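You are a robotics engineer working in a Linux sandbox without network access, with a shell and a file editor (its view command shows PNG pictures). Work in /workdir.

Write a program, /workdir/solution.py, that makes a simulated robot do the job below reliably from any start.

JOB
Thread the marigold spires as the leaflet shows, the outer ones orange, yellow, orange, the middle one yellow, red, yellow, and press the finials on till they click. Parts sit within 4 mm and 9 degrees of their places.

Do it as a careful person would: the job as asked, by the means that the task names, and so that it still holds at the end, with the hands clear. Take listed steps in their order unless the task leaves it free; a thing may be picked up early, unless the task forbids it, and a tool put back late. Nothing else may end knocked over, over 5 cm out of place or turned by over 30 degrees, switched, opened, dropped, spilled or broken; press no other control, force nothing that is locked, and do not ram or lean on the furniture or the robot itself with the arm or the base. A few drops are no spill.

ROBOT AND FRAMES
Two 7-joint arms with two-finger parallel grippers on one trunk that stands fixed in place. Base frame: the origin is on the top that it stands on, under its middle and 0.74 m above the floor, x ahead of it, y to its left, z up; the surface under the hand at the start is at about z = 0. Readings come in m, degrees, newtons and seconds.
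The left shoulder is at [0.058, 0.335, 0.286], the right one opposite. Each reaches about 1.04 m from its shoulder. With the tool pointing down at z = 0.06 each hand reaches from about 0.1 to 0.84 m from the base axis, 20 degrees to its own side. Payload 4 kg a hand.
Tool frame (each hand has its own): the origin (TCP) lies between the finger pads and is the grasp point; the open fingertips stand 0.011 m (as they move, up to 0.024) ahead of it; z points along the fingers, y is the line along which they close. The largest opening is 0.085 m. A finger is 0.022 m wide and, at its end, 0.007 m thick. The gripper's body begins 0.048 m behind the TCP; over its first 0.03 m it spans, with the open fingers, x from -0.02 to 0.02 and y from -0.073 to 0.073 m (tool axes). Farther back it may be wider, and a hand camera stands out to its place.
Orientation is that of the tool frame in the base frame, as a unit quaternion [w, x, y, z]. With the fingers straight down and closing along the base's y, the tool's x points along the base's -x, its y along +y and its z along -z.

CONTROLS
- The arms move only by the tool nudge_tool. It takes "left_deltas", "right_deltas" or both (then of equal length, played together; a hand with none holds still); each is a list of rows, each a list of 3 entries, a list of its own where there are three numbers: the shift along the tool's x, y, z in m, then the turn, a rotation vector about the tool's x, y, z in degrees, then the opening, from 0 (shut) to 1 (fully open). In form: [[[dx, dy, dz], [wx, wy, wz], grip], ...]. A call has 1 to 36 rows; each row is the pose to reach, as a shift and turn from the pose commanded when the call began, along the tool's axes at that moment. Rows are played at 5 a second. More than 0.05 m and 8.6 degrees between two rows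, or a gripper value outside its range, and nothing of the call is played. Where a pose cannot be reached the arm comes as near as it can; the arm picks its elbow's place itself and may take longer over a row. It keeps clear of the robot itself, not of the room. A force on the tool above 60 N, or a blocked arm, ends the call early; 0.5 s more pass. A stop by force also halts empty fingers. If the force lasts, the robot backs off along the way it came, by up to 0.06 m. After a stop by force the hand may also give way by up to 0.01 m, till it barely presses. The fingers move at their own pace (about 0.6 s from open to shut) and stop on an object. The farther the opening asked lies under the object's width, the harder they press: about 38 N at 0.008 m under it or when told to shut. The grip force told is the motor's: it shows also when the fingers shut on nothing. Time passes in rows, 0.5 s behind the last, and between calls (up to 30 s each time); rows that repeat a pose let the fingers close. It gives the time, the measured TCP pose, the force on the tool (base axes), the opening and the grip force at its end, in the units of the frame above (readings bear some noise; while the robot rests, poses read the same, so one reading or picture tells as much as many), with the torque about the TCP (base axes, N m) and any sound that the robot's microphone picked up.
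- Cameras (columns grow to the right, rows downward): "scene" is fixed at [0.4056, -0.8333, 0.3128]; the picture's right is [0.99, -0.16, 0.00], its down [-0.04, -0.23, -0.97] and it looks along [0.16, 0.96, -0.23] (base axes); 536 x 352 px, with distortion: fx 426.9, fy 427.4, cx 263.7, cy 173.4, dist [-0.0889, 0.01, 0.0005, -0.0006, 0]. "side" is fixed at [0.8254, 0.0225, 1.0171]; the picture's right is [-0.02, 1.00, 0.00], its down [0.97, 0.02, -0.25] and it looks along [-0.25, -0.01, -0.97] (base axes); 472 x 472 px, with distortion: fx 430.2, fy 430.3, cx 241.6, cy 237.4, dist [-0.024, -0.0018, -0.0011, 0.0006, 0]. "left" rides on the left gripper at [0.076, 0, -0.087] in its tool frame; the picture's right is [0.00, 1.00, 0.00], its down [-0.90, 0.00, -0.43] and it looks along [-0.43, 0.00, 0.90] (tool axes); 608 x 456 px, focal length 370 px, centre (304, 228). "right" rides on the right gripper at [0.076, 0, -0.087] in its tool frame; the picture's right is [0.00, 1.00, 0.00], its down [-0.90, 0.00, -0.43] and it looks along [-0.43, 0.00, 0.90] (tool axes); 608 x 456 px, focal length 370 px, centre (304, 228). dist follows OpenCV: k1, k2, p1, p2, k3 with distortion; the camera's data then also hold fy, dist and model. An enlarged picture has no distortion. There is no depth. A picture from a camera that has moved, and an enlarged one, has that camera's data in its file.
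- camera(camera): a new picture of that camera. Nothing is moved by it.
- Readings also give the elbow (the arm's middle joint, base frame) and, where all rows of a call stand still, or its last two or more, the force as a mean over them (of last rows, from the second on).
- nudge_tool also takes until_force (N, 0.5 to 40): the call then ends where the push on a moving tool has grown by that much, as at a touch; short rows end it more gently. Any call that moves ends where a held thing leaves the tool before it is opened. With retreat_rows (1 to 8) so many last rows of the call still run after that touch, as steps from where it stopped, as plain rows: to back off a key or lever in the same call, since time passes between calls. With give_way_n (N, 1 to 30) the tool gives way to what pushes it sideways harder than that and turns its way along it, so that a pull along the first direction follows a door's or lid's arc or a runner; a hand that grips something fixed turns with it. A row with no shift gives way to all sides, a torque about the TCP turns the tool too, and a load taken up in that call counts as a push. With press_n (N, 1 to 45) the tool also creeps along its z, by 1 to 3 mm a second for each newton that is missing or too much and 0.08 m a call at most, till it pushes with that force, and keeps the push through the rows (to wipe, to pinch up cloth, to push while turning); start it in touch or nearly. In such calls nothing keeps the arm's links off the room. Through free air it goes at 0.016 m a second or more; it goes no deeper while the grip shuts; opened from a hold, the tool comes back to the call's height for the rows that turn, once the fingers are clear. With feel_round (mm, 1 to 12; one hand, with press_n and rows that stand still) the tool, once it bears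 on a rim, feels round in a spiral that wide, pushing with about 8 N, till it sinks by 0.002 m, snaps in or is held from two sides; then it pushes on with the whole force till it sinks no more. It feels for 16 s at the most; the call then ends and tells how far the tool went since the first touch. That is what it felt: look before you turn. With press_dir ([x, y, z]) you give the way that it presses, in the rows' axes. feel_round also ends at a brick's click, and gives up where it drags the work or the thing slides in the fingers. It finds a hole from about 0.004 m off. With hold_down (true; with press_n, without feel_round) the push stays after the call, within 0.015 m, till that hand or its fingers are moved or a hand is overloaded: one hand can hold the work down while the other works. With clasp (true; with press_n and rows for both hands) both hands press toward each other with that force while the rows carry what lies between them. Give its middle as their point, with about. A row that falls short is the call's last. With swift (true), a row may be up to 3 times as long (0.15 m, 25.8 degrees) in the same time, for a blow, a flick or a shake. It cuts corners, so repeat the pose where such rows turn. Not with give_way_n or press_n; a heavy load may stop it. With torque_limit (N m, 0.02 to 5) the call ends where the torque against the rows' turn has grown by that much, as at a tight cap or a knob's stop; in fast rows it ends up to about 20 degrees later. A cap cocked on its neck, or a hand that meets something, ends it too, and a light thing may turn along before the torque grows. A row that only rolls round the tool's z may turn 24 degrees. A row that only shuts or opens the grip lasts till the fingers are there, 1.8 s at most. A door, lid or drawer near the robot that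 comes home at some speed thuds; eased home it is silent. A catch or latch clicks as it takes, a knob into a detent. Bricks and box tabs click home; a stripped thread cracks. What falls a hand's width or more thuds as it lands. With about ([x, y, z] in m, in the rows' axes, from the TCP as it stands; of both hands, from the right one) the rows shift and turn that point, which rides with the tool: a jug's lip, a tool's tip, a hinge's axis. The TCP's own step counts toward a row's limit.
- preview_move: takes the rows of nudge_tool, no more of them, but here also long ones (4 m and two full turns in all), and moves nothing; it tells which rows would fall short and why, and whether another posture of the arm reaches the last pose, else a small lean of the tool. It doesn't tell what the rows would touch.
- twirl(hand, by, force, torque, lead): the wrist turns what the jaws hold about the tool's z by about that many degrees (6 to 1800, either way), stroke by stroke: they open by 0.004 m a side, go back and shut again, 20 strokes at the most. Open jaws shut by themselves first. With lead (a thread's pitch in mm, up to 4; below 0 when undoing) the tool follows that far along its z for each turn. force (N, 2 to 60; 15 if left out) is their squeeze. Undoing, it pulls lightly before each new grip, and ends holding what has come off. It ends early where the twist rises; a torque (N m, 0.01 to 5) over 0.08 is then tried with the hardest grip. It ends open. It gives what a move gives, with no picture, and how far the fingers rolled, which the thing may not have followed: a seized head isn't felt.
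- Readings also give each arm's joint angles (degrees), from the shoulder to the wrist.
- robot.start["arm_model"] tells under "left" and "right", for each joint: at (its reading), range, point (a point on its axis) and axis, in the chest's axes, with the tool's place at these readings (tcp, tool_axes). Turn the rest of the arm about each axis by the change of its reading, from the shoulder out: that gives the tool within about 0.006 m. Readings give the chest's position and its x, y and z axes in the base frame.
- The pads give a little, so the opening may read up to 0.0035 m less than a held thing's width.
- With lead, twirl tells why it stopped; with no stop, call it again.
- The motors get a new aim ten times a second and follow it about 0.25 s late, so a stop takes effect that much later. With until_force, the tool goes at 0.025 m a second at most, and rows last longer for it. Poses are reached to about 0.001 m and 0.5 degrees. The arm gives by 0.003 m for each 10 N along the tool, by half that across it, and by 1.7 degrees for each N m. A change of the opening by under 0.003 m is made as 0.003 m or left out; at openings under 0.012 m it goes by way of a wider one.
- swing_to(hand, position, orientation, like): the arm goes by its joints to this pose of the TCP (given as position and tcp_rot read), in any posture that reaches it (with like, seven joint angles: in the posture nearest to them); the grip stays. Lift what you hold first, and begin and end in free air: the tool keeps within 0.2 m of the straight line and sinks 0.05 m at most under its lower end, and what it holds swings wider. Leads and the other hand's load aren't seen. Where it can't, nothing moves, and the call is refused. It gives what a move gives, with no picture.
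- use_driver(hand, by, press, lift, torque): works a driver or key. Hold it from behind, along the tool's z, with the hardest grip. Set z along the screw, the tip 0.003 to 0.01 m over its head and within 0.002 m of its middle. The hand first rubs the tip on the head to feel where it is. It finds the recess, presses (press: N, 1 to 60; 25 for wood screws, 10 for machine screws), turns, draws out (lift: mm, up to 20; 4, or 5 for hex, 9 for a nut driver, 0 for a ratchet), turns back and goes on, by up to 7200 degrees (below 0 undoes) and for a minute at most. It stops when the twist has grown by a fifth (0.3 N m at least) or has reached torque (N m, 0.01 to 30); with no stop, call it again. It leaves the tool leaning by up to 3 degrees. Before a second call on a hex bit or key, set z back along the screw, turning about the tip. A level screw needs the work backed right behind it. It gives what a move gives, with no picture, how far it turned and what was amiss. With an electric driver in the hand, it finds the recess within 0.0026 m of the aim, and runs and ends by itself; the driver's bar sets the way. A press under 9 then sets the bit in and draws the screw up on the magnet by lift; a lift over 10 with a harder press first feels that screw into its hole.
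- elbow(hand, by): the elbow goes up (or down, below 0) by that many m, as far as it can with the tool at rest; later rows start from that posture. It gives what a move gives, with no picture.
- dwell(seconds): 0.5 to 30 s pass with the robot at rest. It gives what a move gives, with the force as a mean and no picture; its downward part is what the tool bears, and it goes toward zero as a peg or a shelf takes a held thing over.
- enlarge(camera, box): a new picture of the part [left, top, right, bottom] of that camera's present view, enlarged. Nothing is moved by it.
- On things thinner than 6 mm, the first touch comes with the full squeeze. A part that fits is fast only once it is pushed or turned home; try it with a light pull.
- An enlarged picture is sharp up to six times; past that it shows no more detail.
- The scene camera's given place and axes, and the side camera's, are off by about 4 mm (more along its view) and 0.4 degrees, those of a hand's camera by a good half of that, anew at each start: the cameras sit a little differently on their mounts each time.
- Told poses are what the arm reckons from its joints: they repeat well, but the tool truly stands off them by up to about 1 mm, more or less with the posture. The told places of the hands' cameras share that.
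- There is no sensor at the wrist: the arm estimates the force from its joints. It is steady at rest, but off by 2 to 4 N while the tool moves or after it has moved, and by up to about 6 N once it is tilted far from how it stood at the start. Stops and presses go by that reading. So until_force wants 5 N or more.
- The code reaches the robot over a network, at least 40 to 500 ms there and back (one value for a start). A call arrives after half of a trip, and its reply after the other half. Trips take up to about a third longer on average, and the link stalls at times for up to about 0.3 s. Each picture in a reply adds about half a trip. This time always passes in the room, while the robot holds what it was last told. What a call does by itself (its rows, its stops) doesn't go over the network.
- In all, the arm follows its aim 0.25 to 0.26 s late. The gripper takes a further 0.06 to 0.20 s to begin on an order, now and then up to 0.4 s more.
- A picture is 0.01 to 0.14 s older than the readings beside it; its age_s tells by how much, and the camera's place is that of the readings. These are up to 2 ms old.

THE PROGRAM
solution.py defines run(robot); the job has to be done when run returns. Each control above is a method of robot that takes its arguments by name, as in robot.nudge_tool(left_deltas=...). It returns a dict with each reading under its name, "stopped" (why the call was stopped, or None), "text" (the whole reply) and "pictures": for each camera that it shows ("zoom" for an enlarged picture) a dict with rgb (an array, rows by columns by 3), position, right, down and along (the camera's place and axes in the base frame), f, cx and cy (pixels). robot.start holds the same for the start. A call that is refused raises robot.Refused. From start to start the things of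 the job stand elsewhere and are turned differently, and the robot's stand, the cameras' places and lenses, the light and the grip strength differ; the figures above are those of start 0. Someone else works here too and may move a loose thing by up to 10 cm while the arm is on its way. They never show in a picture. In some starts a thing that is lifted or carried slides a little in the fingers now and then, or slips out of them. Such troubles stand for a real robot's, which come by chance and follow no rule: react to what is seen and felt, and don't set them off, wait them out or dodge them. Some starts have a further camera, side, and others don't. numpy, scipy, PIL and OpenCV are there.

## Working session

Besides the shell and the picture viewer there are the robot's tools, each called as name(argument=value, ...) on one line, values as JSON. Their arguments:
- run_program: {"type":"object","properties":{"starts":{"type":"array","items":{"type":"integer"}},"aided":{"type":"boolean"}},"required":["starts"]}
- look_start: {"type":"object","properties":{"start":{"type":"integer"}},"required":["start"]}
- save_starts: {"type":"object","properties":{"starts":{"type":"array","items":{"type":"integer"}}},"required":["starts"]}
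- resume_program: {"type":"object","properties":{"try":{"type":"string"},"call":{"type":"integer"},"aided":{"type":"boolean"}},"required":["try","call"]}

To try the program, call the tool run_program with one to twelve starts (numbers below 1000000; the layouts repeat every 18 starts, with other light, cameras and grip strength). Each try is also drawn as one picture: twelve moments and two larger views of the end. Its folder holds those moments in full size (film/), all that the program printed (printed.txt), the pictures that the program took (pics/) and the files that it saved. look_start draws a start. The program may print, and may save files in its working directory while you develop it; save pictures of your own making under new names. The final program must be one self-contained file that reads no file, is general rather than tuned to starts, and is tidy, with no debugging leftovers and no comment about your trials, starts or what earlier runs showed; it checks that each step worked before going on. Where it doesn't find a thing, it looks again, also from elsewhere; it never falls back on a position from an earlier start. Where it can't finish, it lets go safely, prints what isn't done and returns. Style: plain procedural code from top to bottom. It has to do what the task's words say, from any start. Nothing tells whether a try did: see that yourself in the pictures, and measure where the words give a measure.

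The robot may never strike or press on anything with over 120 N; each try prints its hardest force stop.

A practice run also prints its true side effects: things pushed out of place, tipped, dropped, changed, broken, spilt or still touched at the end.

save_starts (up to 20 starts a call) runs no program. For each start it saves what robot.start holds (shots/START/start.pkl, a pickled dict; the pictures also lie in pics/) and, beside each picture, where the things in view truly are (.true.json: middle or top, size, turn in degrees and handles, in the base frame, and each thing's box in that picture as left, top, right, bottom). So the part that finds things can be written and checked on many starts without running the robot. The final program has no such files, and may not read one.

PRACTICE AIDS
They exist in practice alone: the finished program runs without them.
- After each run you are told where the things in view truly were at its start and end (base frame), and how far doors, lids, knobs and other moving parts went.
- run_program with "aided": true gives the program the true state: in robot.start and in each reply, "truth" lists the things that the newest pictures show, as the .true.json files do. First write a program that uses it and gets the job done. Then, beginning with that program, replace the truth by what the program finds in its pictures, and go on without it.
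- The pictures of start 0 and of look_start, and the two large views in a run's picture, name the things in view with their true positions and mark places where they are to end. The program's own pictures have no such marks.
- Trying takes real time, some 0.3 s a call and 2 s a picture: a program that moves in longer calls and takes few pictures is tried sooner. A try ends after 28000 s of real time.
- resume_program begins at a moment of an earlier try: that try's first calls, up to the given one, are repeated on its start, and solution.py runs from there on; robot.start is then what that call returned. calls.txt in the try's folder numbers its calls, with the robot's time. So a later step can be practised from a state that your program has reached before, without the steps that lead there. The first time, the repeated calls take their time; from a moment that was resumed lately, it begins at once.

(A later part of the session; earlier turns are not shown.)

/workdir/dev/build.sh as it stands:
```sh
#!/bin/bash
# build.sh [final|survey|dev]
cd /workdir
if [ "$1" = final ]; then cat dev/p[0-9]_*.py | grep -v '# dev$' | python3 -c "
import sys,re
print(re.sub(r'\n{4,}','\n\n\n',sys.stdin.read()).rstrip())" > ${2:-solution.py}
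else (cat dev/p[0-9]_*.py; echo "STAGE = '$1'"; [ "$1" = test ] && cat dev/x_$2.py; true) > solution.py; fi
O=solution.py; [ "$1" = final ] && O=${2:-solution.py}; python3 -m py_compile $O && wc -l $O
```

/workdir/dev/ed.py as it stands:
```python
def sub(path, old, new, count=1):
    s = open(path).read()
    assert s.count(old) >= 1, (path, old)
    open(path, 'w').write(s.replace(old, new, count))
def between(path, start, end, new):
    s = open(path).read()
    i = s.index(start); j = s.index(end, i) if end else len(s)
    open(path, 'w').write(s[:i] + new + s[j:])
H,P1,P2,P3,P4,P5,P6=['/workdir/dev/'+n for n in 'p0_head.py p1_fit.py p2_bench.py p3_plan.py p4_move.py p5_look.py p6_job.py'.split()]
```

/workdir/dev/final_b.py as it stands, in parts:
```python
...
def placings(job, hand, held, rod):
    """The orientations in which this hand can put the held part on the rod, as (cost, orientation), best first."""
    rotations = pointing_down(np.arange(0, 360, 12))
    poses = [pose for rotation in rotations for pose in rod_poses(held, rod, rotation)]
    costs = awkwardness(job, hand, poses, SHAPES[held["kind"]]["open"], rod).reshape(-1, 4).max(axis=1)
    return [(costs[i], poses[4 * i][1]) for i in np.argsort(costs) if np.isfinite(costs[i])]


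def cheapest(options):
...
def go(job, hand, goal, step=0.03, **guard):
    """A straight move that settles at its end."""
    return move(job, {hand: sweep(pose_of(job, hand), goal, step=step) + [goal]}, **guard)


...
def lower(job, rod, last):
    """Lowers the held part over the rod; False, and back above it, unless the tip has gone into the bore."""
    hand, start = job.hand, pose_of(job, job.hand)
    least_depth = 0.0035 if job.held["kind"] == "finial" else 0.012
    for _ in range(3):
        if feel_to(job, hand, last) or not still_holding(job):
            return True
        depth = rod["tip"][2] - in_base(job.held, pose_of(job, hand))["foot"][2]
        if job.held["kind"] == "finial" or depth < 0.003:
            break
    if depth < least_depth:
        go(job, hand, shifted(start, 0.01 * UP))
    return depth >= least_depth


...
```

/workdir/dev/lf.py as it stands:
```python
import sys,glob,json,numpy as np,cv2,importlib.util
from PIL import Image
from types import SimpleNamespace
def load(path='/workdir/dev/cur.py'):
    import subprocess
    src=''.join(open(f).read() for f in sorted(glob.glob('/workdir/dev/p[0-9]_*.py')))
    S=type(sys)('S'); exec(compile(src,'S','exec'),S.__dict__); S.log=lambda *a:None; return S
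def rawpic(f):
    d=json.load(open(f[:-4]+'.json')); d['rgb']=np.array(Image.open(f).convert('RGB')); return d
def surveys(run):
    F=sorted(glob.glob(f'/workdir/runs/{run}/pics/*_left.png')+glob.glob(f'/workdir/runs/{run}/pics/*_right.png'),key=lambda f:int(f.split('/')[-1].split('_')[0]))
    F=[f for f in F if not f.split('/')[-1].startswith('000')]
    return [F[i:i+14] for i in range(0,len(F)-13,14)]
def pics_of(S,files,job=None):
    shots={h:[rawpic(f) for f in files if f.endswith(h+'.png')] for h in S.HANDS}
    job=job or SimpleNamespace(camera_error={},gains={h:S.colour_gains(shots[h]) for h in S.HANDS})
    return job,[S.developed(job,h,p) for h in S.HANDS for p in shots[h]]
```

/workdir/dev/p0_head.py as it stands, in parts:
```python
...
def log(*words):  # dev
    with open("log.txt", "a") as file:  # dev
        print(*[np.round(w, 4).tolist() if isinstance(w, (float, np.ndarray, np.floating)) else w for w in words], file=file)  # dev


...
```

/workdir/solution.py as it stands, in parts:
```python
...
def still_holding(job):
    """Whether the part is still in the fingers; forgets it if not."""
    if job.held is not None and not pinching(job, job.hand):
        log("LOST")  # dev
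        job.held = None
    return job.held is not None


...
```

```bash
cd /workdir; dev/build.sh final; sed -n '88,98p;137,182p;228,250p' runs/040_start85/log.txt | sed -E 's/\[[-0-9, ]+\] eo=[0-9.]+//; s/off \[[^]]*\] //; s/; the commanded pose is now the measured one//' | cut -c1-215; grep calibrate runs/040_start85/log.txt;  grep -nE '^(===|grasp|LOST|no way|preview|survey)|stopped' runs/041_start76/log.txt | cut -c1-150
```

```text
1601 solution.py
move right 5 [0.3035, 0.0335, 0.0638] err [-0.7, 0.5, -0.2] 0.2 F [-1.1, -0.1, 2.7] 0.0356 0.0   t=1104
   fit [0.2838, 0.0436, 0.0097] [-0.9867, 0.1532, 0.054] petals 0.00 agree 0.85 painted 0.83
measure finial [0.2631, 0.0468, 0.0109] tilt 86.9 az 171 truth 
grasp right slant 132 then mat cost 30.8675 z [-0.6817, 0.1997, -0.7038] x [0.7156, -0.0184, -0.6983]
move right 2 [0.2937, 0.0363, 0.0528] err [0.8, -0.1, -0.0] 0.4 F [0.2, 0.0, 2.6] 0.0356 0.0   t=1105
move right 8 [0.2698, 0.0434, 0.0284] err [-0.8, -0.1, 0.2] 0.2 F [0.9, -1.2, 2.5] 0.0356 0.1   t=1108
   fit [0.2835, 0.0436, 0.0098] [-0.9869, 0.1537, 0.0485] petals 0.00 agree 0.89 painted 0.92
measure finial [0.2627, 0.0468, 0.0108] tilt 87.2 az 171 truth 
move right 4 [0.269, 0.0433, 0.0286] err [0.2, 0.0, 0.2] 0.0 F [0.7, -1.1, 2.8] 0.0216 42.4   t=1109
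move right 3 [0.2692, 0.0433, 0.0688] err [0.2, -0.2, -0.2] 0.0 F [-0.5, -1.3, 2.4] 0.0076 0.0  ['stopped in row 3 (right hand): the held thing left the tool'] t=1110
LOST
grasp left slant 72 then rod cost 9.8415 z [0.2543, 0.1517, -0.9551] x [0.9621, 0.0611, 0.2659]
move left 2 [0.2423, 0.0165, 0.0633] err [0.6, -0.0, 0.2] 0.3 F [0.7, 0.8, 0.6] 0.0364 0.0   t=1164
move left 8 [0.251, 0.0219, 0.0298] err [-0.4, 0.8, -0.6] 0.2 F [0.7, 0.9, 0.0] 0.0364 0.0   t=1166
   fit [0.2772, 0.0272, 0.0102] [-0.9931, -0.1102, 0.039] petals 0.00 agree 0.85 painted 1.00
measure finial [0.2564, 0.0249, 0.0111] tilt 87.8 az -174 truth 
move left 4 [0.2506, 0.0227, 0.0292] err [-0.1, 0.0, 0.3] 0.0 F [0.7, 0.9, 0.6] 0.0216 42.4   t=1168
move left 3 [0.2505, 0.0227, 0.0695] err [-0.1, -0.7, 0.6] 0.1 F [0.9, 0.4, -0.7] 0.0216 42.7   t=1170
move left 3 [0.2504, 0.022, 0.18] err [0.0, -0.4, -1.9] 0.1 F [0.3, 0.9, -1.8] 0.0216 43.3   t=1172
swing left [0.327, 0.0725, 0.197] err [0.3, -0.1, 0.2] dq [-44, 11, 1, -17, -42, 23, 18] dt=3.6  t=1175
swing left [0.5546, 0.1999, 0.35] err [-0.4, 0.4, -0.2] dq [-43, 11, 0, -17, -42, 22, 17] dt=2.8  t=1178
move left 2 [0.5544, 0.2001, 0.2724] err [0.4, -1.1, 0.2] 0.5 F [-2.0, 0.7, 1.6] 0.0216 42.5   t=1179
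move left 3 [0.5546, 0.1999, 0.195] err [-0.2, 0.6, 0.1] 0.4 F [0.1, 0.1, 0.6] 0.0216 42.5   t=1183
   fit [0.5526, 0.181, 0.1679] [-0.0175, 0.0021, 0.9998] petals 0.00 agree 0.72 painted 0.89
measure finial [0.5522, 0.1811, 0.1889] tilt 1.0 az 173 truth 
held [19.8808, 0.4127, 26.9565] [-0.9513, -0.0181, -0.3077]
   fit [0.524, 0.1851, 0.1509] rod agree 1.80 steep 0.1
move left 3 [0.5058, 0.2057, 0.1947] err [0.3, -0.7, 0.1] 0.4 F [-1.5, -0.2, -0.5] 0.0216 42.4   t=1186
   fit [0.5267, 0.1835, 0.1533] rod agree 1.56 steep 0.1
rod [0.5262, 0.1911, 0.1519] moved [-2.2963, 7.4574, 1.9195] miss [0.0102, 0.4427, 0.0084, 0.4429]
move left 3 [0.5283, 0.2106, 0.1842] err [0.3, 0.5, -0.2] 0.4 F [-1.0, 1.1, 0.5] 0.0216 43.0   t=1188
   fit [0.5262, 0.192, 0.1569] [0.0014, -0.0056, 1.0] petals 0.00 agree 0.70 painted 0.91
measure finial [0.5262, 0.1919, 0.1779] tilt 0.3 az -76 truth 
held [19.8636, 0.3543, 26.6721] [-0.9524, -0.0199, -0.3043]
move left 1 [0.5284, 0.2104, 0.184] err [-0.0, 0.8, -0.0] 0.4 F [-1.0, 0.8, 0.4] 0.0216 42.5   t=1189
move left 3 [0.5284, 0.2104, 0.169] err [0.1, -0.2, 9.0] 0.2 F [-0.8, 1.2, 0.9] 0.0216 42.8  ['stopped in row 3 (left hand): the force on the tool changed by as much as was asked; the commanded pose now li'] t=1190
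stopped at depth -1.0115
move left 2 [0.5284, 0.2112, 0.194] err [-0.2, 0.2, -0.1] 0.2 F [-1.1, 0.8, -0.3] 0.0216 42.8   t=1191
move left 3 [0.5282, 0.2114, 0.3] err [-0.8, 0.1, 0.0] 0.2 F [-0.4, -0.3, 0.0] 0.0216 42.3   t=1193
swing left [0.42, 0.2, 0.36] err [-0.3, 0.2, 0.0] dq [40, -33, 0, -1, 60, -12, 26] dt=4.0  t=1197
swing left [0.4397, 0.3167, 0.2985] err [-0.1, 0.2, -0.4] dq [19, 6, 1, 23, 46, -8, 23] dt=3.3  t=1200
swing left [0.4985, 0.2067, 0.3] err [-0.5, -0.4, -0.3] dq [21, 6, 2, 23, 46, -7, 23] dt=3.6  t=1204
move left 4 [0.4985, 0.2067, 0.1935] err [0.2, 0.3, -0.0] 0.1 F [2.7, 0.8, -1.2] 0.0216 43.2   t=1209
   fit [0.5175, 0.2145, 0.167] [-0.0018, 0.0167, 0.9999] petals 0.00 agree 0.62 painted 0.86
measure finial [0.5175, 0.2149, 0.188] tilt 1.0 az 96 truth 
held [19.0755, 0.0658, 27.404] [-0.9537, -0.0058, -0.3006]
   fit [0.5275, 0.1849, 0.1512] rod agree 2.35 steep 0.1
move left 3 [0.5173, 0.1602, 0.1936] err [0.6, -0.1, 0.0] 0.3 F [3.3, 2.3, -0.7] 0.0216 43.0   t=1212
   fit [0.5287, 0.1874, 0.1513] rod agree 2.29 steep 0.1
rod [0.5237, 0.1843, 0.1511] moved [-2.5064, -6.8527, 1.0868] miss [0.0, 0.0023, 0.0, 0.0023]
layings [(-1.9, [0.392, -0.173, 0.021], [0.5, 0.86, 0.05]), (-1.9, [0.392, -0.173, 0.02], [0.86, 0.5, 0.05]), (-1.6, [0.392, -0.173, 0.021], [-1.0, 0.0, 0.05])]
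move left 5 [0.4302, 0.1936, 0.35] err [-0.2, 0.2, -0.1] 0.0 F [2.3, 1.7, -1.9] 0.0216 42.7   t=1222
swing left [0.3328, 0.16, 0.1951] err [-0.6, -0.5, -0.0] dq [-7, 8, 4, -18, -48, -13, 23] dt=3.1  t=1225
swing left [0.3284, -0.0704, 0.18] err [-0.5, 0.0, -0.1] dq [-5, 8, 6, -18, -49, -13, 23] dt=3.2  t=1228
move left 1 [0.3444, -0.0951, 0.1552] err [0.5, 0.1, -0.1] 0.1 F [-0.2, 0.5, 0.9] 0.0086 0.0  ['stopped in row 1 (left hand): the held thing left the tool'] t=1229
LOST
move left 1 [0.3284, -0.0701, 0.18] err [-0.3, 0.9, -0.3] 0.1 F [-1.5, 0.2, 0.1] 0.0086 0.1   t=1230
held [18.9503, 0.6437, 24.6152] [-0.9515, -0.0154, -0.3074]
   fit [0.5233, 0.1828, 0.1511] rod agree 1.75 steep 0.1
move left 3 [0.5017, 0.2026, 0.193] err [0.2, 0.2, 0.2] 0.4 F [-1.2, 0.5, -0.6] 0.0212 43.0   t=1299
   fit [0.5225, 0.1822, 0.1526] rod agree 1.73 steep 0.1
rod [0.5226, 0.1809, 0.1519] moved [-2.214, -1.4937, 1.8961] miss [0.0059, 0.3011, 0.0046, 0.3013]
move left 3 [0.5243, 0.1984, 0.1826] err [0.2, -0.3, -0.4] 0.2 F [-1.5, -0.4, -0.3] 0.0212 42.8   t=1301
   fit [0.5226, 0.1804, 0.157] [-0.0001, 0.0019, 1.0] petals 0.00 agree 0.69 painted 0.88
measure finial [0.5226, 0.1804, 0.178] tilt 0.1 az 93 truth 
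held [18.5755, 0.4999, 24.658] [-0.9517, -0.0168, -0.3066]
move left 1 [0.5245, 0.1985, 0.1822] err [0.0, -0.3, 0.2] 0.1 F [-1.5, -0.4, -0.4] 0.0212 42.5   t=1302
move left 4 [0.5245, 0.1985, 0.1672] err [0.3, 0.8, 7.1] 0.3 F [-1.4, 1.2, -0.1] 0.0212 42.9  ['stopped in row 4 (left hand): the force on the tool changed by as much as was asked; the commanded pose now li'] t=1303
stopped at depth 0.901
move left 2 [0.5245, 0.1982, 0.1924] err [-0.6, -0.1, 0.6] 0.2 F [-1.5, 0.4, -0.2] 0.0212 42.6   t=1304
move left 3 [0.5239, 0.1981, 0.3] err [-0.8, -0.3, 0.5] 0.2 F [-0.6, 0.5, -0.9] 0.0212 43.0   t=1306
swing left [0.4247, 0.171, 0.2961] err [0.4, -0.7, -0.6] dq [19, -16, 0, -1, 30, -6, 12] dt=2.4  t=1308
swing left [0.42, 0.2, 0.36] err [0.1, -0.5, 0.4] dq [20, -16, 0, -2, 30, -6, 12] dt=2.2  t=1310
swing left [0.4403, 0.3073, 0.2977] err [0.4, -0.5, -0.8] dq [20, 6, 2, 22, 45, -7, 24] dt=3.3  t=1314
swing left [0.4964, 0.1967, 0.3] err [0.7, -0.2, -0.3] dq [20, 7, 1, 22, 45, -7, 24] dt=3.7  t=1317
move left 4 [0.4964, 0.1967, 0.1918] err [-0.2, -0.2, -0.5] 0.2 F [2.5, 1.5, -2.0] 0.0212 43.2   t=1323
   fit [0.5135, 0.2048, 0.1677] [-0.0018, -0.0241, 0.9997] petals 0.00 agree 0.72 painted 0.76
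measure finial [0.5135, 0.2043, 0.1887] tilt 1.4 az -94 truth 
held [16.5538, 1.0441, 25.5198] [-0.9473, -0.0349, -0.3186]
   fit [0.522, 0.184, 0.1509] rod agree 2.18 steep 0.1
calibrate left 10 [0.5242, 0.184] shift [-0.3465, -0.8115] [2.0556, -1.1495, -1.7779] miss 0.306
calibrate right 10 [0.5234, 0.1852] shift [-0.8269, 1.1835] [1.3719, -0.5678, 7.0597] miss 0.3328
20:survey [('finial', [0.282, 0.107], 0.68)]
79:survey [('finial', [0.282, 0.107], 0.73)]
80:===  finial rod [0.5981, 0.1677, 0.15] from [0.2825, 0.1075, 0.008]
95:grasp left slant 1030 then mat cost 48.8315 z [0.3214, 0.383, -0.866] x [-0.5567, -0.6634, -0.5]
109:===  finial rod [0.5981, 0.1677, 0.15] from [0.3988, -0.1614, 0.008]
117:grasp left slant 48 then rod cost 1.4988 z [-0.3565, -0.5177, -0.7777] x [-0.4411, -0.6406, 0.6286]
123:move left 3 [0.407, -0.1514, 0.0746] err [0.4, -0.7, -0.2] 0.0 F [0.7, -1.2, -3.2] 0.0088 0.2 [32, 54, -5, 82, -46, 54, 120] eo=0.02 ['stopped in 
124:LOST
148:survey [('finial', [0.425, -0.135], 0.78)]
149:===  finial rod [0.5975, 0.1652, 0.15] from [0.425, -0.135, 0.008]
160:grasp left slant 48 then rod cost 1.5401 z [-0.3656, -0.5136, -0.7763] x [-0.4501, -0.6324, 0.6304]
```

```bash
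cd /workdir; python3 - <<'E'
import glob,re,json,numpy as np
H=dict(finial=.042,leaf=.016)
A=lambda s:np.array(json.loads(s))
for d in sorted(glob.glob('runs/0[23]*_start*')):
    if int(d.split('/')[1][:3]) not in (24,29,33,34): continue
    L=open(d+'/log.txt').read().split('\n'); out=[];st=0
    for i,l in enumerate(L):
        if l.startswith('==='): kind=l.split()[1]; st=0; miss=None
        m=re.match(r'grasp .* z (\[.*?\]) x (\[.*?\])',l)
        if m: z,x=A(m[1]),A(m[2]); st=1; continue
        m=re.match(r'measure \w+ (\[.*?\])',l)
        if m and st==1: mid=A(m[1]); st=2; continue
        m=re.match(r'move \w+ 4 (\[.*?\])',l)
        if m and st==2: rel=np.array([x,np.cross(z,x),z])@(mid-A(m[1]))*1000; st=3; continue
        m=re.match(r'held (\[.*?\]) (\[.*?\])',l)
        if m and st==3:
            h=A(m[1])+A(m[2])*H.get(kind,.032)*500; e=h-rel
            if np.hypot(e[0],e[2])>3.5: out.append((kind[:3],e[[0,2]].round(0).tolist()))
            rel=h
        if l.startswith('LOST'): out.append((kind[:3],'LOST'))
        if l.startswith('stopped at depth') and float(l.split()[-1])<3.5: out.append((kind[:3],'MISS'))
    if out: print(d[5:].replace('_start',':'),str(out).replace("'",'').replace('.0',''))
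E
```

```text
024:36 [(fin, [-1, 4])]
024:37 [(lea, [-2, 3])]
024:39 [(fin, LOST)]
024:40 [(fin, [-3, 3])]
029:42 [(lea, LOST)]
029:43 [(fin, [2, -4])]
029:45 [(fin, LOST)]
029:46 [(fin, LOST)]
033:51 [(fin, MISS), (fin, [-2, 4])]
033:54 [(fin, [-2, 4])]
033:56 [(fin, LOST)]
033:57 [(ora, LOST), (yel, LOST), (fin, LOST), (fin, [-4, 1])]
033:59 [(ora, LOST)]
033:60 [(fin, [-3, 4])]
033:62 [(fin, LOST)]
034:62 [(yel, LOST), (fin, LOST)]
```

```bash
cd /workdir; python3 - <<'E'
import sys; sys.path.insert(0,'dev')
from ed import *
sub(P3,'''rod).reshape(-1, 4).max(axis=1)
    return [(costs[i], poses[4 * i][1])''','''rod).reshape(-1, 4).max(axis=1)
    if held["kind"] == "finial":  # seen along the row, the rod's tip stands in front of the other spires
        costs += 2 * (np.abs(rotations[:, :, 1] @ job.plinth["axes"][:, 1]) > 0.88)
    return [(costs[i], poses[4 * i][1])''')
sub(P6,'''    if depth < least_depth:
        go(job''','''    if depth < least_depth:
        rod["slack"] = 0.015
        go(job''')
sub(P6,'''        log("LOST")  # dev
''','''        log("LOST")  # dev
        print(f"A part ({job.held['kind']}) slipped out of the fingers.")
''')
E
dev/build.sh final; cp solution.py dev/final_c.py; md5sum solution.py; awk 'length>120' solution.py | wc -l; grep -nE 'log\(|STAGE|truth|open\(|# dev|print\(' solution.py; diff dev/final_b.py solution.py | grep -c '^[<>]'; python3 - <<'E'
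import ast,re
s=open('/workdir/solution.py').read(); t=ast.parse(s)
names=[n.name for n in t.body if isinstance(n,(ast.FunctionDef,ast.ClassDef))]+[x.id for n in t.body if isinstance(n,ast.Assign) for x in ast.walk(n.targets[0]) if isinstance(x,ast.Name)]
print('unused',[n for n in names if len(re.findall(r'\b'+n+r'\b',s))<2])
E
cd dev; python3 lf5.py finial front,plinth 6
```

```text
1605 solution.py
1aee3a1f8435b0eee7ce5c39471933cd  solution.py
0
1271:        print(f"A part ({job.held['kind']}) slipped out of the fingers.")
1595:        print("Stopped:", reason)
1605:            print(f"Not done on rod {number + 1}:", ", ".join(missing) or "no click was heard from the finial")
52
unused []
{('finial', 'front'): 6, ('finial', 'plinth'): 6} of 6
```

run_program(starts=[87,88,89,90,91,92,93,94,95,96,97,103])

```text
start 87: the program ran to its end; ended at 919 s after 564 calls; force stops 0; side effects: none; picture: runs/042_start87/film.png
truly, at the start (base frame, m): teak plinth middle [0.514, 0.012, 0.075], turned -47.0 degrees; leaf ring middle [0.548, -0.355, 0.016], turned -5.0 degrees; leaf ring middle [0.51, -0.266, 0.016], turned -158.0 degrees; leaf ring middle [0.534, -0.187, 0.016], turned -133.0 degrees; orange silk marigold middle [0.649, 0.221, 0.024], turned -175.0 degrees; yellow silk marigold middle [0.636, 0.381, 0.024], turned -135.0 degrees; orange silk marigold middle [0.642, 0.301, 0.024], turned -95.0 degrees; yellow silk marigold middle [0.556, 0.374, 0.024], turned -55.0 degrees; red silk marigold middle [0.472, 0.393, 0.024], turned 176.0 degrees; yellow silk marigold middle [0.489, 0.208, 0.024], turned 25.0 degrees; orange silk marigold middle [0.569, 0.215, 0.024], turned 65.0 degrees; yellow silk marigold middle [0.483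, 0.288, 0.024], turned 105.0 degrees; orange silk marigold middle [0.562, 0.294, 0.024], turned 145.0 degrees; brass finial middle [0.641, -0.379, 0.019], turned 90.0 degrees; brass finial middle [0.628, -0.298, 0.019], turned 67.0 degrees; brass finial middle [0.621, -0.176, 0.019], turned 102.0 degrees
truly, at the end (base frame, m): teak plinth middle [0.514, 0.012, 0.075], turned -47.0 degrees; leaf ring middle [0.514, 0.011, 0.036], turned -8.0 degrees; leaf ring middle [0.573, -0.051, 0.036], turned -162.0 degrees; leaf ring middle [0.456, 0.074, 0.036], turned -126.0 degrees; orange silk marigold middle [0.573, -0.05, 0.124], turned -174.0 degrees; yellow silk marigold middle [0.456, 0.074, 0.092], turned -134.0 degrees; orange silk marigold middle [0.457, 0.074, 0.124], turned -73.0 degrees; yellow silk marigold middle [0.513, 0.011, 0.124], turned -48.0 degrees; red silk marigold middle [0.515, 0.012, 0.092], turned -178.0 degrees; yellow silk marigold middle [0.513, 0.012, 0.06], turned 42.0 degrees; orange silk marigold middle [0.572, -0.049, 0.06], turned 70.0 degrees; yellow silk marigold middle [0.573, -0.05, 0.092], turned 102.0 degrees; orange silk marigold middle [0.456, 0.074, 0.06], turned 160.0 degrees; brass finial middle [0.514, 0.012, 0.162], turned -178.0 degrees; brass finial middle [0.573, -0.05, 0.162], turned -99.0 degrees; brass finial middle [0.456, 0.074, 0.162], turned -178.0 degrees

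start 88: the program ran to its end; ended at 863 s after 555 calls; force stops 0; side effects: none; picture: runs/042_start88/film.png
truly, at the start (base frame, m): teak plinth middle [0.456, 0.058, 0.075], turned 135.0 degrees; leaf ring middle [0.242, -0.12, 0.013], turned 84.0 degrees; leaf ring middle [0.344, -0.05, 0.016], turned 52.0 degrees; leaf ring middle [0.407, -0.124, 0.016], turned -122.0 degrees; orange silk marigold middle [0.704, 0.104, 0.024], turned 128.0 degrees; yellow silk marigold middle [0.85, 0.171, 0.024], turned -40.0 degrees; orange silk marigold middle [0.767, 0.153, 0.024], turned -152.0 degrees; yellow silk marigold middle [0.781, 0.265, 0.024], turned -112.0 degrees; red silk marigold middle [0.719, 0.356, 0.024], turned 13.0 degrees; yellow silk marigold middle [0.606, 0.229, 0.024], turned -32.0 degrees; orange silk marigold middle [0.655, 0.166, 0.024], turned 8.0 degrees; yellow silk marigold middle [0.669, 0.279, 0.024], turned 48.0 degrees; orange silk marigold middle [0.718, 0.216, 0.024], turned 88.0 degrees; brass finial middle [0.336, -0.262, 0.019], turned -102.0 degrees; brass finial middle [0.392, -0.269, 0.019], turned 147.0 degrees; brass finial middle [0.444, -0.245, 0.019], turned -95.0 degrees
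truly, at the end (base frame, m): teak plinth middle [0.456, 0.058, 0.075], turned 135.0 degrees; leaf ring middle [0.395, 0.118, 0.036], turned 89.0 degrees; leaf ring middle [0.456, 0.059, 0.036], turned 53.0 degrees; leaf ring middle [0.516, -0.002, 0.036], turned -106.0 degrees; orange silk marigold middle [0.395, 0.117, 0.124], turned 121.0 degrees; yellow silk marigold middle [0.455, 0.058, 0.06], turned -78.0 degrees; orange silk marigold middle [0.517, -0.002, 0.06], turned -158.0 degrees; yellow silk marigold middle [0.517, -0.001, 0.092], turned -152.0 degrees; red silk marigold middle [0.456, 0.058, 0.092], turned 9.0 degrees; yellow silk marigold middle [0.395, 0.117, 0.092], turned -29.0 degrees; orange silk marigold middle [0.517, -0.002, 0.124], turned -10.0 degrees; yellow silk marigold middle [0.455, 0.057, 0.124], turned 57.0 degrees; orange silk marigold middle [0.395, 0.119, 0.06], turned 78.0 degrees; brass finial middle [0.456, 0.058, 0.162], turned -159.0 degrees; brass finial middle [0.516, -0.002, 0.162], turned -130.0 degrees; brass finial middle [0.395, 0.118, 0.162], turned -158.0 degrees

start 89: the program ran to its end; ended at 1039 s after 667 calls; force stops 0; side effects: none; picture: runs/042_start89/film.png
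truly, at the start (base frame, m): teak plinth middle [0.502, 0.09, 0.075], turned 153.0 degrees; leaf ring middle [0.502, -0.215, 0.016], turned -37.0 degrees; leaf ring middle [0.355, -0.236, 0.016], turned 169.0 degrees; leaf ring middle [0.339, -0.052, 0.016], turned 104.0 degrees; orange silk marigold middle [0.751, 0.089, 0.024], turned 141.0 degrees; yellow silk marigold middle [0.877, 0.191, 0.024], turned 145.0 degrees; orange silk marigold middle [0.802, 0.152, 0.024], turned -139.0 degrees; yellow silk marigold middle [0.79, 0.264, 0.024], turned -99.0 degrees; red silk marigold middle [0.713, 0.305, 0.024], turned 143.0 degrees; yellow silk marigold middle [0.627, 0.19, 0.024], turned -19.0 degrees; orange silk marigold middle [0.689, 0.14, 0.024], turned 21.0 degrees; yellow silk marigold middle [0.678, 0.252, 0.024], turned 61.0 degrees; orange silk marigold middle [0.74, 0.202, 0.024], turned 101.0 degrees; brass finial middle [0.258, -0.189, 0.019], turned -132.0 degrees; brass finial middle [0.435, -0.296, 0.01], turned -42.0 degrees; brass finial middle [0.467, -0.171, 0.029], turned 132.0 degrees
truly, at the end (base frame, m): teak plinth middle [0.501, 0.09, 0.075], turned 153.0 degrees; leaf ring middle [0.576, 0.05, 0.036], turned -122.0 degrees; leaf ring middle [0.502, 0.09, 0.036], turned 164.0 degrees; leaf ring middle [0.425, 0.128, 0.036], turned 95.0 degrees; orange silk marigold middle [0.576, 0.05, 0.06], turned 144.0 degrees; yellow silk marigold middle [0.501, 0.089, 0.124], turned 117.0 degrees; orange silk marigold middle [0.426, 0.129, 0.124], turned -170.0 degrees; yellow silk marigold middle [0.502, 0.09, 0.06], turned -108.0 degrees; red silk marigold middle [0.501, 0.089, 0.092], turned 121.0 degrees; yellow silk marigold middle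 [0.576, 0.05, 0.092], turned -21.0 degrees; orange silk marigold middle [0.425, 0.128, 0.06], turned 28.0 degrees; yellow silk marigold middle [0.424, 0.128, 0.092], turned 66.0 degrees; orange silk marigold middle [0.575, 0.051, 0.124], turned 101.0 degrees; brass finial middle [0.576, 0.051, 0.162], turned -147.0 degrees; brass finial middle [0.501, 0.09, 0.162], turned 177.0 degrees; brass finial middle [0.425, 0.129, 0.162], turned 63.0 degrees
A part (orange) slipped out of the fingers.
A part (finial) slipped out of the fingers.

start 90: the program ran to its end; ended at 1127 s after 610 calls; force stops 0; side effects: none; picture: runs/042_start90/film.png
truly, at the start (base frame, m): teak plinth middle [0.487, 0.048, 0.075], turned 97.0 degrees; leaf ring middle [0.309, -0.185, 0.016], turned 81.0 degrees; leaf ring middle [0.478, -0.229, 0.016], turned -139.0 degrees; leaf ring middle [0.271, -0.092, 0.014], turned -61.0 degrees; orange silk marigold middle [0.725, 0.098, 0.024], turned 128.0 degrees; yellow silk marigold middle [0.851, 0.197, 0.024], turned 168.0 degrees; orange silk marigold middle [0.788, 0.147, 0.024], turned -152.0 degrees; yellow silk marigold middle [0.801, 0.26, 0.024], turned -112.0 degrees; red silk marigold middle [0.752, 0.323, 0.024], turned -72.0 degrees; yellow silk marigold middle [0.626, 0.224, 0.024], turned -32.0 degrees; orange silk marigold middle [0.676, 0.161, 0.024], turned 8.0 degrees; yellow silk marigold middle [0.689, 0.273, 0.024], turned 48.0 degrees; orange silk marigold middle [0.738, 0.21, 0.024], turned 88.0 degrees; brass finial middle [0.314, -0.289, 0.018], turned -161.0 degrees; brass finial middle [0.409, -0.254, 0.018], turned 133.0 degrees; brass finial middle [0.452, -0.156, 0.018], turned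 -109.0 degrees
truly, at the end (base frame, m): teak plinth middle [0.487, 0.048, 0.075], turned 96.0 degrees; leaf ring middle [0.486, 0.048, 0.036], turned 63.0 degrees; leaf ring middle [0.497, -0.037, 0.036], turned -149.0 degrees; leaf ring middle [0.477, 0.132, 0.036], turned -70.0 degrees; orange silk marigold middle [0.496, -0.037, 0.124], turned 135.0 degrees; yellow silk marigold middle [0.478, 0.133, 0.092], turned -152.0 degrees; orange silk marigold middle [0.478, 0.133, 0.124], turned -122.0 degrees; yellow silk marigold middle [0.496, -0.037, 0.092], turned 179.0 degrees; red silk marigold middle [0.488, 0.048, 0.092], turned -71.0 degrees; yellow silk marigold middle [0.486, 0.048, 0.06], turned -47.0 degrees; orange silk marigold middle [0.478, 0.133, 0.06], turned 3.0 degrees; yellow silk marigold middle [0.488, 0.049, 0.124], turned 47.0 degrees; orange silk marigold middle [0.496, -0.036, 0.06], turned 84.0 degrees; brass finial middle [0.496, -0.036, 0.162], turned 171.0 degrees; brass finial middle [0.477, 0.133, 0.162], turned -154.0 degrees; brass finial middle [0.487, 0.048, 0.162], turned -166.0 degrees
A part (leaf) slipped out of the fingers.

start 91: the program ran to its end; ended at 1139 s after 592 calls; force stops 0; side effects: none; picture: runs/042_start91/film.png
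truly, at the start (base frame, m): teak plinth middle [0.437, -0.096, 0.075], turned 70.0 degrees; leaf ring middle [0.354, -0.444, 0.015], turned -156.0 degrees; leaf ring middle [0.368, -0.284, 0.016], turned -80.0 degrees; leaf ring middle [0.578, -0.282, 0.016], turned -166.0 degrees; orange silk marigold middle [0.564, 0.121, 0.024], turned -176.0 degrees; yellow silk marigold middle [0.552, 0.28, 0.024], turned -136.0 degrees; orange silk marigold middle [0.558, 0.2, 0.024], turned -96.0 degrees; yellow silk marigold middle [0.472, 0.274, 0.024], turned -56.0 degrees; red silk marigold middle [0.379, 0.285, 0.024], turned -75.0 degrees; yellow silk marigold middle [0.405, 0.108, 0.024], turned 24.0 degrees; orange silk marigold middle [0.485, 0.114, 0.024], turned 64.0 degrees; yellow silk marigold middle [0.399, 0.188, 0.024], turned 104.0 degrees; orange silk marigold middle [0.478, 0.194, 0.024], turned 144.0 degrees; brass finial middle [0.611, -0.49, 0.012], turned 17.0 degrees; brass finial middle [0.642, -0.416, 0.01], turned 163.0 degrees; brass finial middle [0.612, -0.345, 0.011], turned -21.0 degrees
truly, at the end (base frame, m): teak plinth middle [0.437, -0.096, 0.075], turned 70.0 degrees; leaf ring middle [0.466, -0.016, 0.036], turned 131.0 degrees; leaf ring middle [0.436, -0.096, 0.036], turned -87.0 degrees; leaf ring middle [0.407, -0.176, 0.036], turned -170.0 degrees; orange silk marigold middle [0.407, -0.175, 0.06], turned -171.0 degrees; yellow silk marigold middle [0.437, -0.097, 0.124], turned -135.0 degrees; orange silk marigold middle [0.466, -0.018, 0.124], turned -95.0 degrees; yellow silk marigold middle [0.436, -0.097, 0.06], turned -68.0 degrees; red silk marigold middle [0.436, -0.097, 0.092], turned -89.0 degrees; yellow silk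 marigold middle [0.466, -0.016, 0.092], turned 3.0 degrees; orange silk marigold middle [0.407, -0.176, 0.124], turned 63.0 degrees; yellow silk marigold middle [0.407, -0.176, 0.092], turned 110.0 degrees; orange silk marigold middle [0.466, -0.017, 0.06], turned 136.0 degrees; brass finial middle [0.408, -0.176, 0.162], turned -51.0 degrees; brass finial middle [0.466, -0.017, 0.162], turned 51.0 degrees; brass finial middle [0.437, -0.096, 0.162], turned 123.0 degrees

start 92: the program ran to its end; ended at 1036 s after 597 calls; force stops 0; side effects: none; picture: runs/042_start92/film.png
truly, at the start (base frame, m): teak plinth middle [0.426, 0.006, 0.075], turned 145.0 degrees; leaf ring middle [0.313, -0.132, 0.016], turned 83.0 degrees; leaf ring middle [0.201, -0.115, 0.016], turned -44.0 degrees; leaf ring middle [0.309, -0.349, 0.013], turned 165.0 degrees; orange silk marigold middle [0.667, 0.104, 0.024], turned 127.0 degrees; yellow silk marigold middle [0.795, 0.2, 0.024], turned 167.0 degrees; orange silk marigold middle [0.731, 0.152, 0.024], turned -153.0 degrees; yellow silk marigold middle [0.748, 0.264, 0.024], turned -113.0 degrees; red silk marigold middle [0.704, 0.347, 0.024], turned -12.0 degrees; yellow silk marigold middle [0.572, 0.232, 0.024], turned -33.0 degrees; orange silk marigold middle [0.619, 0.168, 0.024], turned 7.0 degrees; yellow silk marigold middle [0.636, 0.28, 0.024], turned 47.0 degrees; orange silk marigold middle [0.683, 0.216, 0.024], turned 87.0 degrees; brass finial middle [0.272, -0.239, 0.018], turned -135.0 degrees; brass finial middle [0.332, -0.208, 0.019], turned 172.0 degrees; brass finial middle [0.42, -0.096, 0.01], turned -118.0 degrees
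truly, at the end (base frame, m): teak plinth middle [0.426, 0.006, 0.075], turned 145.0 degrees; leaf ring middle [0.426, 0.006, 0.036], turned 79.0 degrees; leaf ring middle [0.357, 0.054, 0.036], turned -36.0 degrees; leaf ring middle [0.496, -0.043, 0.036], turned 152.0 degrees; orange silk marigold middle [0.496, -0.044, 0.06], turned 123.0 degrees; yellow silk marigold middle [0.427, 0.006, 0.06], turned 157.0 degrees; orange silk marigold middle [0.356, 0.054, 0.124], turned -150.0 degrees; yellow silk marigold middle [0.495, -0.043, 0.092], turned -111.0 degrees; red silk marigold middle [0.426, 0.006, 0.092], turned -9.0 degrees; yellow silk marigold middle [0.426, 0.007, 0.124], turned -30.0 degrees; orange silk marigold middle [0.357, 0.055, 0.06], turned 6.0 degrees; yellow silk marigold middle [0.356, 0.054, 0.092], turned 41.0 degrees; orange silk marigold middle [0.495, -0.042, 0.124], turned 97.0 degrees; brass finial middle [0.496, -0.043, 0.162], turned 87.0 degrees; brass finial middle [0.356, 0.054, 0.162], turned 46.0 degrees; brass finial middle [0.426, 0.006, 0.162], turned -33.0 degrees
A part (finial) slipped out of the fingers.

start 93: the program ran to its end; ended at 1069 s after 587 calls; force stops 0; side effects: none; picture: runs/042_start93/film.png
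truly, at the start (base frame, m): teak plinth middle [0.547, 0.11, 0.075], turned 163.0 degrees; leaf ring middle [0.209, -0.092, 0.016], turned 50.0 degrees; leaf ring middle [0.389, -0.243, 0.016], turned 124.0 degrees; leaf ring middle [0.319, 0.028, 0.014], turned 160.0 degrees; orange silk marigold middle [0.718, 0.163, 0.024], turned 125.0 degrees; yellow silk marigold middle [0.848, 0.255, 0.024], turned 165.0 degrees; orange silk marigold middle [0.783, 0.209, 0.024], turned -155.0 degrees; yellow silk marigold middle [0.802, 0.321, 0.024], turned -115.0 degrees; red silk marigold middle [0.754, 0.425, 0.024], turned 152.0 degrees; yellow silk marigold middle [0.626, 0.294, 0.024], turned -35.0 degrees; orange silk marigold middle [0.672, 0.229, 0.024], turned 5.0 degrees; yellow silk marigold middle [0.691, 0.34, 0.024], turned 45.0 degrees; orange silk marigold middle [0.737, 0.275, 0.024], turned 85.0 degrees; brass finial middle [0.237, -0.153, 0.018], turned 123.0 degrees; brass finial middle [0.352, -0.168, 0.018], turned -75.0 degrees; brass finial middle [0.436, -0.187, 0.018], turned -159.0 degrees
truly, at the end (base frame, m): teak plinth middle [0.547, 0.11, 0.075], turned 163.0 degrees; leaf ring middle [0.548, 0.11, 0.036], turned 53.0 degrees; leaf ring middle [0.629, 0.086, 0.036], turned 128.0 degrees; leaf ring middle [0.466, 0.135, 0.036], turned 153.0 degrees; orange silk marigold middle [0.628, 0.085, 0.124], turned 134.0 degrees; yellow silk marigold middle [0.547, 0.11, 0.124], turned 159.0 degrees; orange silk marigold middle [0.465, 0.135, 0.06], turned -152.0 degrees; yellow silk marigold middle [0.547, 0.111, 0.06], turned -126.0 degrees; red silk marigold middle [0.548, 0.11, 0.092], turned -167.0 degrees; yellow silk marigold middle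 [0.465, 0.136, 0.092], turned -36.0 degrees; orange silk marigold middle [0.628, 0.086, 0.06], turned 13.0 degrees; yellow silk marigold middle [0.629, 0.086, 0.092], turned 98.0 degrees; orange silk marigold middle [0.466, 0.135, 0.124], turned 59.0 degrees; brass finial middle [0.628, 0.085, 0.162], turned -171.0 degrees; brass finial middle [0.466, 0.135, 0.162], turned -171.0 degrees; brass finial middle [0.547, 0.11, 0.162], turned -126.0 degrees

start 94: the program ran to its end; ended at 1065 s after 635 calls; force stops 0; side effects: none; picture: runs/042_start94/film.png
truly, at the start (base frame, m): teak plinth middle [0.518, 0.132, 0.075], turned -157.0 degrees; leaf ring middle [0.207, -0.125, 0.016], turned -59.0 degrees; leaf ring middle [0.251, -0.046, 0.016], turned 81.0 degrees; leaf ring middle [0.34, 0.039, 0.016], turned 44.0 degrees; orange silk marigold middle [0.757, 0.17, 0.024], turned 135.0 degrees; yellow silk marigold middle [0.87, 0.283, 0.024], turned 175.0 degrees; orange silk marigold middle [0.813, 0.226, 0.024], turned -145.0 degrees; yellow silk marigold middle [0.813, 0.339, 0.024], turned -105.0 degrees; red silk marigold middle [0.78, 0.424, 0.024], turned 129.0 degrees; yellow silk marigold middle [0.643, 0.283, 0.024], turned -25.0 degrees; orange silk marigold middle [0.7, 0.226, 0.024], turned 15.0 degrees; yellow silk marigold middle [0.7, 0.339, 0.024], turned 55.0 degrees; orange silk marigold middle [0.757, 0.283, 0.024], turned 95.0 degrees; brass finial middle [0.321, -0.224, 0.019], turned -41.0 degrees; brass finial middle [0.354, -0.14, 0.019], turned -81.0 degrees; brass finial middle [0.507, -0.152, 0.01], turned -24.0 degrees
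truly, at the end (base frame, m): teak plinth middle [0.556, 0.048, 0.075], turned -156.0 degrees; leaf ring middle [0.556, 0.047, 0.036], turned -61.0 degrees; leaf ring middle [0.634, 0.081, 0.036], turned 70.0 degrees; leaf ring middle [0.478, 0.013, 0.036], turned 33.0 degrees; orange silk marigold middle [0.634, 0.082, 0.124], turned 138.0 degrees; yellow silk marigold middle [0.556, 0.049, 0.124], turned -167.0 degrees; orange silk marigold middle [0.479, 0.013, 0.124], turned -143.0 degrees; yellow silk marigold middle [0.634, 0.082, 0.092], turned -148.0 degrees; red silk marigold middle [0.557, 0.047, 0.092], turned 123.0 degrees; yellow silk marigold middle [0.556, 0.047, 0.06], turned -20.0 degrees; orange silk marigold middle [0.635, 0.081, 0.06], turned 31.0 degrees; yellow silk marigold middle [0.478, 0.013, 0.092], turned 56.0 degrees; orange silk marigold middle [0.478, 0.014, 0.06], turned 96.0 degrees; brass finial middle [0.479, 0.014, 0.162], turned 45.0 degrees; brass finial middle [0.556, 0.048, 0.162], turned 45.0 degrees; brass finial middle [0.634, 0.082, 0.162], turned -88.0 degrees

start 95: the program ran to its end; ended at 1020 s after 601 calls; force stops 0; side effects: none; picture: runs/042_start95/film.png
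truly, at the start (base frame, m): teak plinth middle [0.503, 0.013, 0.075], turned 122.0 degrees; leaf ring middle [0.478, -0.277, 0.008], turned 142.0 degrees; leaf ring middle [0.314, -0.288, 0.016], turned 70.0 degrees; leaf ring middle [0.195, -0.187, 0.016], turned 163.0 degrees; orange silk marigold middle [0.755, 0.093, 0.024], turned 147.0 degrees; yellow silk marigold middle [0.842, 0.227, 0.024], turned -173.0 degrees; orange silk marigold middle [0.798, 0.16, 0.024], turned -133.0 degrees; yellow silk marigold middle [0.775, 0.27, 0.024], turned -93.0 degrees; red silk marigold middle [0.726, 0.342, 0.024], turned 78.0 degrees; yellow silk marigold middle [0.621, 0.18, 0.024], turned -13.0 degrees; orange silk marigold middle [0.688, 0.136, 0.024], turned 27.0 degrees; yellow silk marigold middle [0.664, 0.247, 0.024], turned 67.0 degrees; orange silk marigold middle [0.731, 0.203, 0.024], turned 107.0 degrees; brass finial middle [0.371, -0.299, 0.019], turned 148.0 degrees; brass finial middle [0.349, -0.203, 0.019], turned 178.0 degrees; brass finial middle [0.395, -0.132, 0.019], turned -22.0 degrees
truly, at the end (base frame, m): teak plinth middle [0.503, 0.013, 0.075], turned 122.0 degrees; leaf ring middle [0.459, 0.085, 0.036], turned 143.0 degrees; leaf ring middle [0.548, -0.059, 0.036], turned 52.0 degrees; leaf ring middle [0.503, 0.013, 0.036], turned 167.0 degrees; orange silk marigold middle [0.458, 0.086, 0.06], turned 125.0 degrees; yellow silk marigold middle [0.458, 0.086, 0.092], turned 161.0 degrees; orange silk marigold middle [0.549, -0.06, 0.06], turned -143.0 degrees; yellow silk marigold middle [0.503, 0.012, 0.06], turned -117.0 degrees; red silk marigold middle [0.504, 0.013, 0.092], turned 59.0 degrees; yellow silk marigold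 middle [0.502, 0.013, 0.124], turned -10.0 degrees; orange silk marigold middle [0.548, -0.06, 0.124], turned 8.0 degrees; yellow silk marigold middle [0.549, -0.06, 0.092], turned 52.0 degrees; orange silk marigold middle [0.457, 0.085, 0.124], turned 122.0 degrees; brass finial middle [0.548, -0.06, 0.162], turned -81.0 degrees; brass finial middle [0.503, 0.013, 0.162], turned -141.0 degrees; brass finial middle [0.458, 0.085, 0.162], turned 45.0 degrees
A part (orange) slipped out of the fingers.

start 96: the program ran to its end; ended at 887 s after 577 calls; force stops 0; side effects: none; picture: runs/042_start96/film.png
truly, at the start (base frame, m): teak plinth middle [0.499, 0.069, 0.075], turned -124.0 degrees; leaf ring middle [0.188, -0.171, 0.014], turned 19.0 degrees; leaf ring middle [0.305, -0.202, 0.016], turned 97.0 degrees; leaf ring middle [0.404, -0.321, 0.013], turned -29.0 degrees; orange silk marigold middle [0.746, 0.118, 0.024], turned 131.0 degrees; yellow silk marigold middle [0.867, 0.222, 0.024], turned 171.0 degrees; orange silk marigold middle [0.807, 0.17, 0.024], turned -149.0 degrees; yellow silk marigold middle [0.815, 0.283, 0.024], turned -109.0 degrees; red silk marigold middle [0.736, 0.372, 0.024], turned 102.0 degrees; yellow silk marigold middle [0.642, 0.24, 0.024], turned -29.0 degrees; orange silk marigold middle [0.694, 0.179, 0.024], turned 11.0 degrees; yellow silk marigold middle [0.703, 0.292, 0.024], turned 51.0 degrees; orange silk marigold middle [0.755, 0.231, 0.024], turned 91.0 degrees; brass finial middle [0.249, -0.135, 0.018], turned 1.0 degrees; brass finial middle [0.346, -0.141, 0.018], turned -151.0 degrees; brass finial middle [0.536, -0.238, 0.011], turned 125.0 degrees
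truly, at the end (base frame, m): teak plinth middle [0.499, 0.069, 0.075], turned -124.0 degrees; leaf ring middle [0.547, 0.138, 0.036], turned 39.0 degrees; leaf ring middle [0.453, -0.002, 0.036], turned 50.0 degrees; leaf ring middle [0.5, 0.068, 0.036], turned -46.0 degrees; orange silk marigold middle [0.452, -0.003, 0.06], turned 123.0 degrees; yellow silk marigold middle [0.499, 0.068, 0.124], turned 122.0 degrees; orange silk marigold middle [0.453, -0.002, 0.124], turned -142.0 degrees; yellow silk marigold middle [0.451, -0.002, 0.092], turned -111.0 degrees; red silk marigold middle [0.499, 0.068, 0.092], turned 115.0 degrees; yellow silk marigold middle [0.546, 0.139, 0.092], turned -33.0 degrees; orange silk marigold middle [0.546, 0.138, 0.06], turned 6.0 degrees; yellow silk marigold middle [0.499, 0.068, 0.06], turned 36.0 degrees; orange silk marigold middle [0.546, 0.139, 0.124], turned 69.0 degrees; brass finial middle [0.452, -0.002, 0.162], turned 112.0 degrees; brass finial middle [0.546, 0.139, 0.162], turned 171.0 degrees; brass finial middle [0.499, 0.069, 0.162], turned -105.0 degrees

start 97: the program ran to its end; ended at 794 s after 586 calls; force stops 0; side effects: none; picture: runs/042_start97/film.png
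truly, at the start (base frame, m): teak plinth middle [0.45, 0.033, 0.075], turned 141.0 degrees; leaf ring middle [0.31, -0.214, 0.016], turned -85.0 degrees; leaf ring middle [0.243, -0.13, 0.013], turned 64.0 degrees; leaf ring middle [0.439, -0.223, 0.016], turned 25.0 degrees; orange silk marigold middle [0.744, 0.101, 0.024], turned 145.0 degrees; yellow silk marigold middle [0.848, 0.224, 0.024], turned -172.0 degrees; orange silk marigold middle [0.79, 0.167, 0.024], turned -135.0 degrees; yellow silk marigold middle [0.771, 0.278, 0.024], turned -95.0 degrees; red silk marigold middle [0.705, 0.324, 0.024], turned -55.0 degrees; yellow silk marigold middle [0.613, 0.193, 0.024], turned -15.0 degrees; orange silk marigold middle [0.679, 0.147, 0.024], turned 25.0 degrees; yellow silk marigold middle [0.659, 0.259, 0.024], turned 65.0 degrees; orange silk marigold middle [0.725, 0.213, 0.024], turned 105.0 degrees; brass finial middle [0.387, -0.327, 0.018], turned 77.0 degrees; brass finial middle [0.422, -0.302, 0.018], turned -29.0 degrees; brass finial middle [0.473, -0.108, 0.01], turned -100.0 degrees
truly, at the end (base frame, m): teak plinth middle [0.45, 0.033, 0.075], turned 141.0 degrees; leaf ring middle [0.516, -0.021, 0.036], turned -119.0 degrees; leaf ring middle [0.384, 0.087, 0.036], turned 63.0 degrees; leaf ring middle [0.45, 0.033, 0.036], turned 23.0 degrees; orange silk marigold middle [0.384, 0.087, 0.124], turned 136.0 degrees; yellow silk marigold middle [0.515, -0.02, 0.092], turned 149.0 degrees; orange silk marigold middle [0.385, 0.087, 0.06], turned 179.0 degrees; yellow silk marigold middle [0.45, 0.032, 0.06], turned -107.0 degrees; red silk marigold middle [0.45, 0.033, 0.092], turned -61.0 degrees; yellow silk marigold middle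 [0.451, 0.032, 0.124], turned -6.0 degrees; orange silk marigold middle [0.516, -0.022, 0.06], turned 33.0 degrees; yellow silk marigold middle [0.384, 0.086, 0.092], turned 53.0 degrees; orange silk marigold middle [0.516, -0.02, 0.124], turned 88.0 degrees; brass finial middle [0.384, 0.086, 0.162], turned -159.0 degrees; brass finial middle [0.516, -0.021, 0.162], turned -87.0 degrees; brass finial middle [0.45, 0.033, 0.162], turned 15.0 degrees

start 103: the program ran to its end; ended at 962 s after 656 calls; force stops 0; side effects: none; picture: runs/042_start103/film.png
truly, at the start (base frame, m): teak plinth middle [0.532, 0.1, 0.075], turned 95.0 degrees; leaf ring middle [0.252, -0.163, 0.016], turned -167.0 degrees; leaf ring middle [0.332, -0.268, 0.016], turned -132.0 degrees; leaf ring middle [0.314, 0.012, 0.016], turned -50.0 degrees; orange silk marigold middle [0.757, 0.17, 0.024], turned 135.0 degrees; yellow silk marigold middle [0.87, 0.283, 0.024], turned 175.0 degrees; orange silk marigold middle [0.813, 0.226, 0.024], turned -145.0 degrees; yellow silk marigold middle [0.813, 0.339, 0.024], turned -105.0 degrees; red silk marigold middle [0.767, 0.438, 0.024], turned 141.0 degrees; yellow silk marigold middle [0.643, 0.283, 0.024], turned -25.0 degrees; orange silk marigold middle [0.7, 0.226, 0.024], turned 15.0 degrees; yellow silk marigold middle [0.7, 0.339, 0.024], turned 55.0 degrees; orange silk marigold middle [0.757, 0.283, 0.024], turned 95.0 degrees; brass finial middle [0.383, -0.207, 0.019], turned 90.0 degrees; brass finial middle [0.41, -0.09, 0.018], turned -100.0 degrees; brass finial middle [0.497, -0.054, 0.01], turned -112.0 degrees
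truly, at the end (base frame, m): teak plinth middle [0.532, 0.1, 0.075], turned 95.0 degrees; leaf ring middle [0.54, 0.016, 0.036], turned 174.0 degrees; leaf ring middle [0.532, 0.1, 0.036], turned -154.0 degrees; leaf ring middle [0.525, 0.185, 0.036], turned -54.0 degrees; orange silk marigold middle [0.539, 0.016, 0.124], turned 131.0 degrees; yellow silk marigold middle [0.532, 0.101, 0.124], turned -145.0 degrees; orange silk marigold middle [0.524, 0.185, 0.124], turned -127.0 degrees; yellow silk marigold middle [0.533, 0.1, 0.06], turned -29.0 degrees; red silk marigold middle [0.531, 0.1, 0.092], turned 99.0 degrees; yellow silk marigold middle [0.523, 0.185, 0.092], turned -44.0 degrees; orange silk marigold middle [0.524, 0.185, 0.06], turned 21.0 degrees; yellow silk marigold middle [0.54, 0.015, 0.092], turned 29.0 degrees; orange silk marigold middle [0.539, 0.016, 0.06], turned 70.0 degrees; brass finial middle [0.54, 0.015, 0.162], turned 79.0 degrees; brass finial middle [0.532, 0.1, 0.162], turned 75.0 degrees; brass finial middle [0.524, 0.185, 0.162], turned 129.0 degrees
A part (red) slipped out of the fingers.
```

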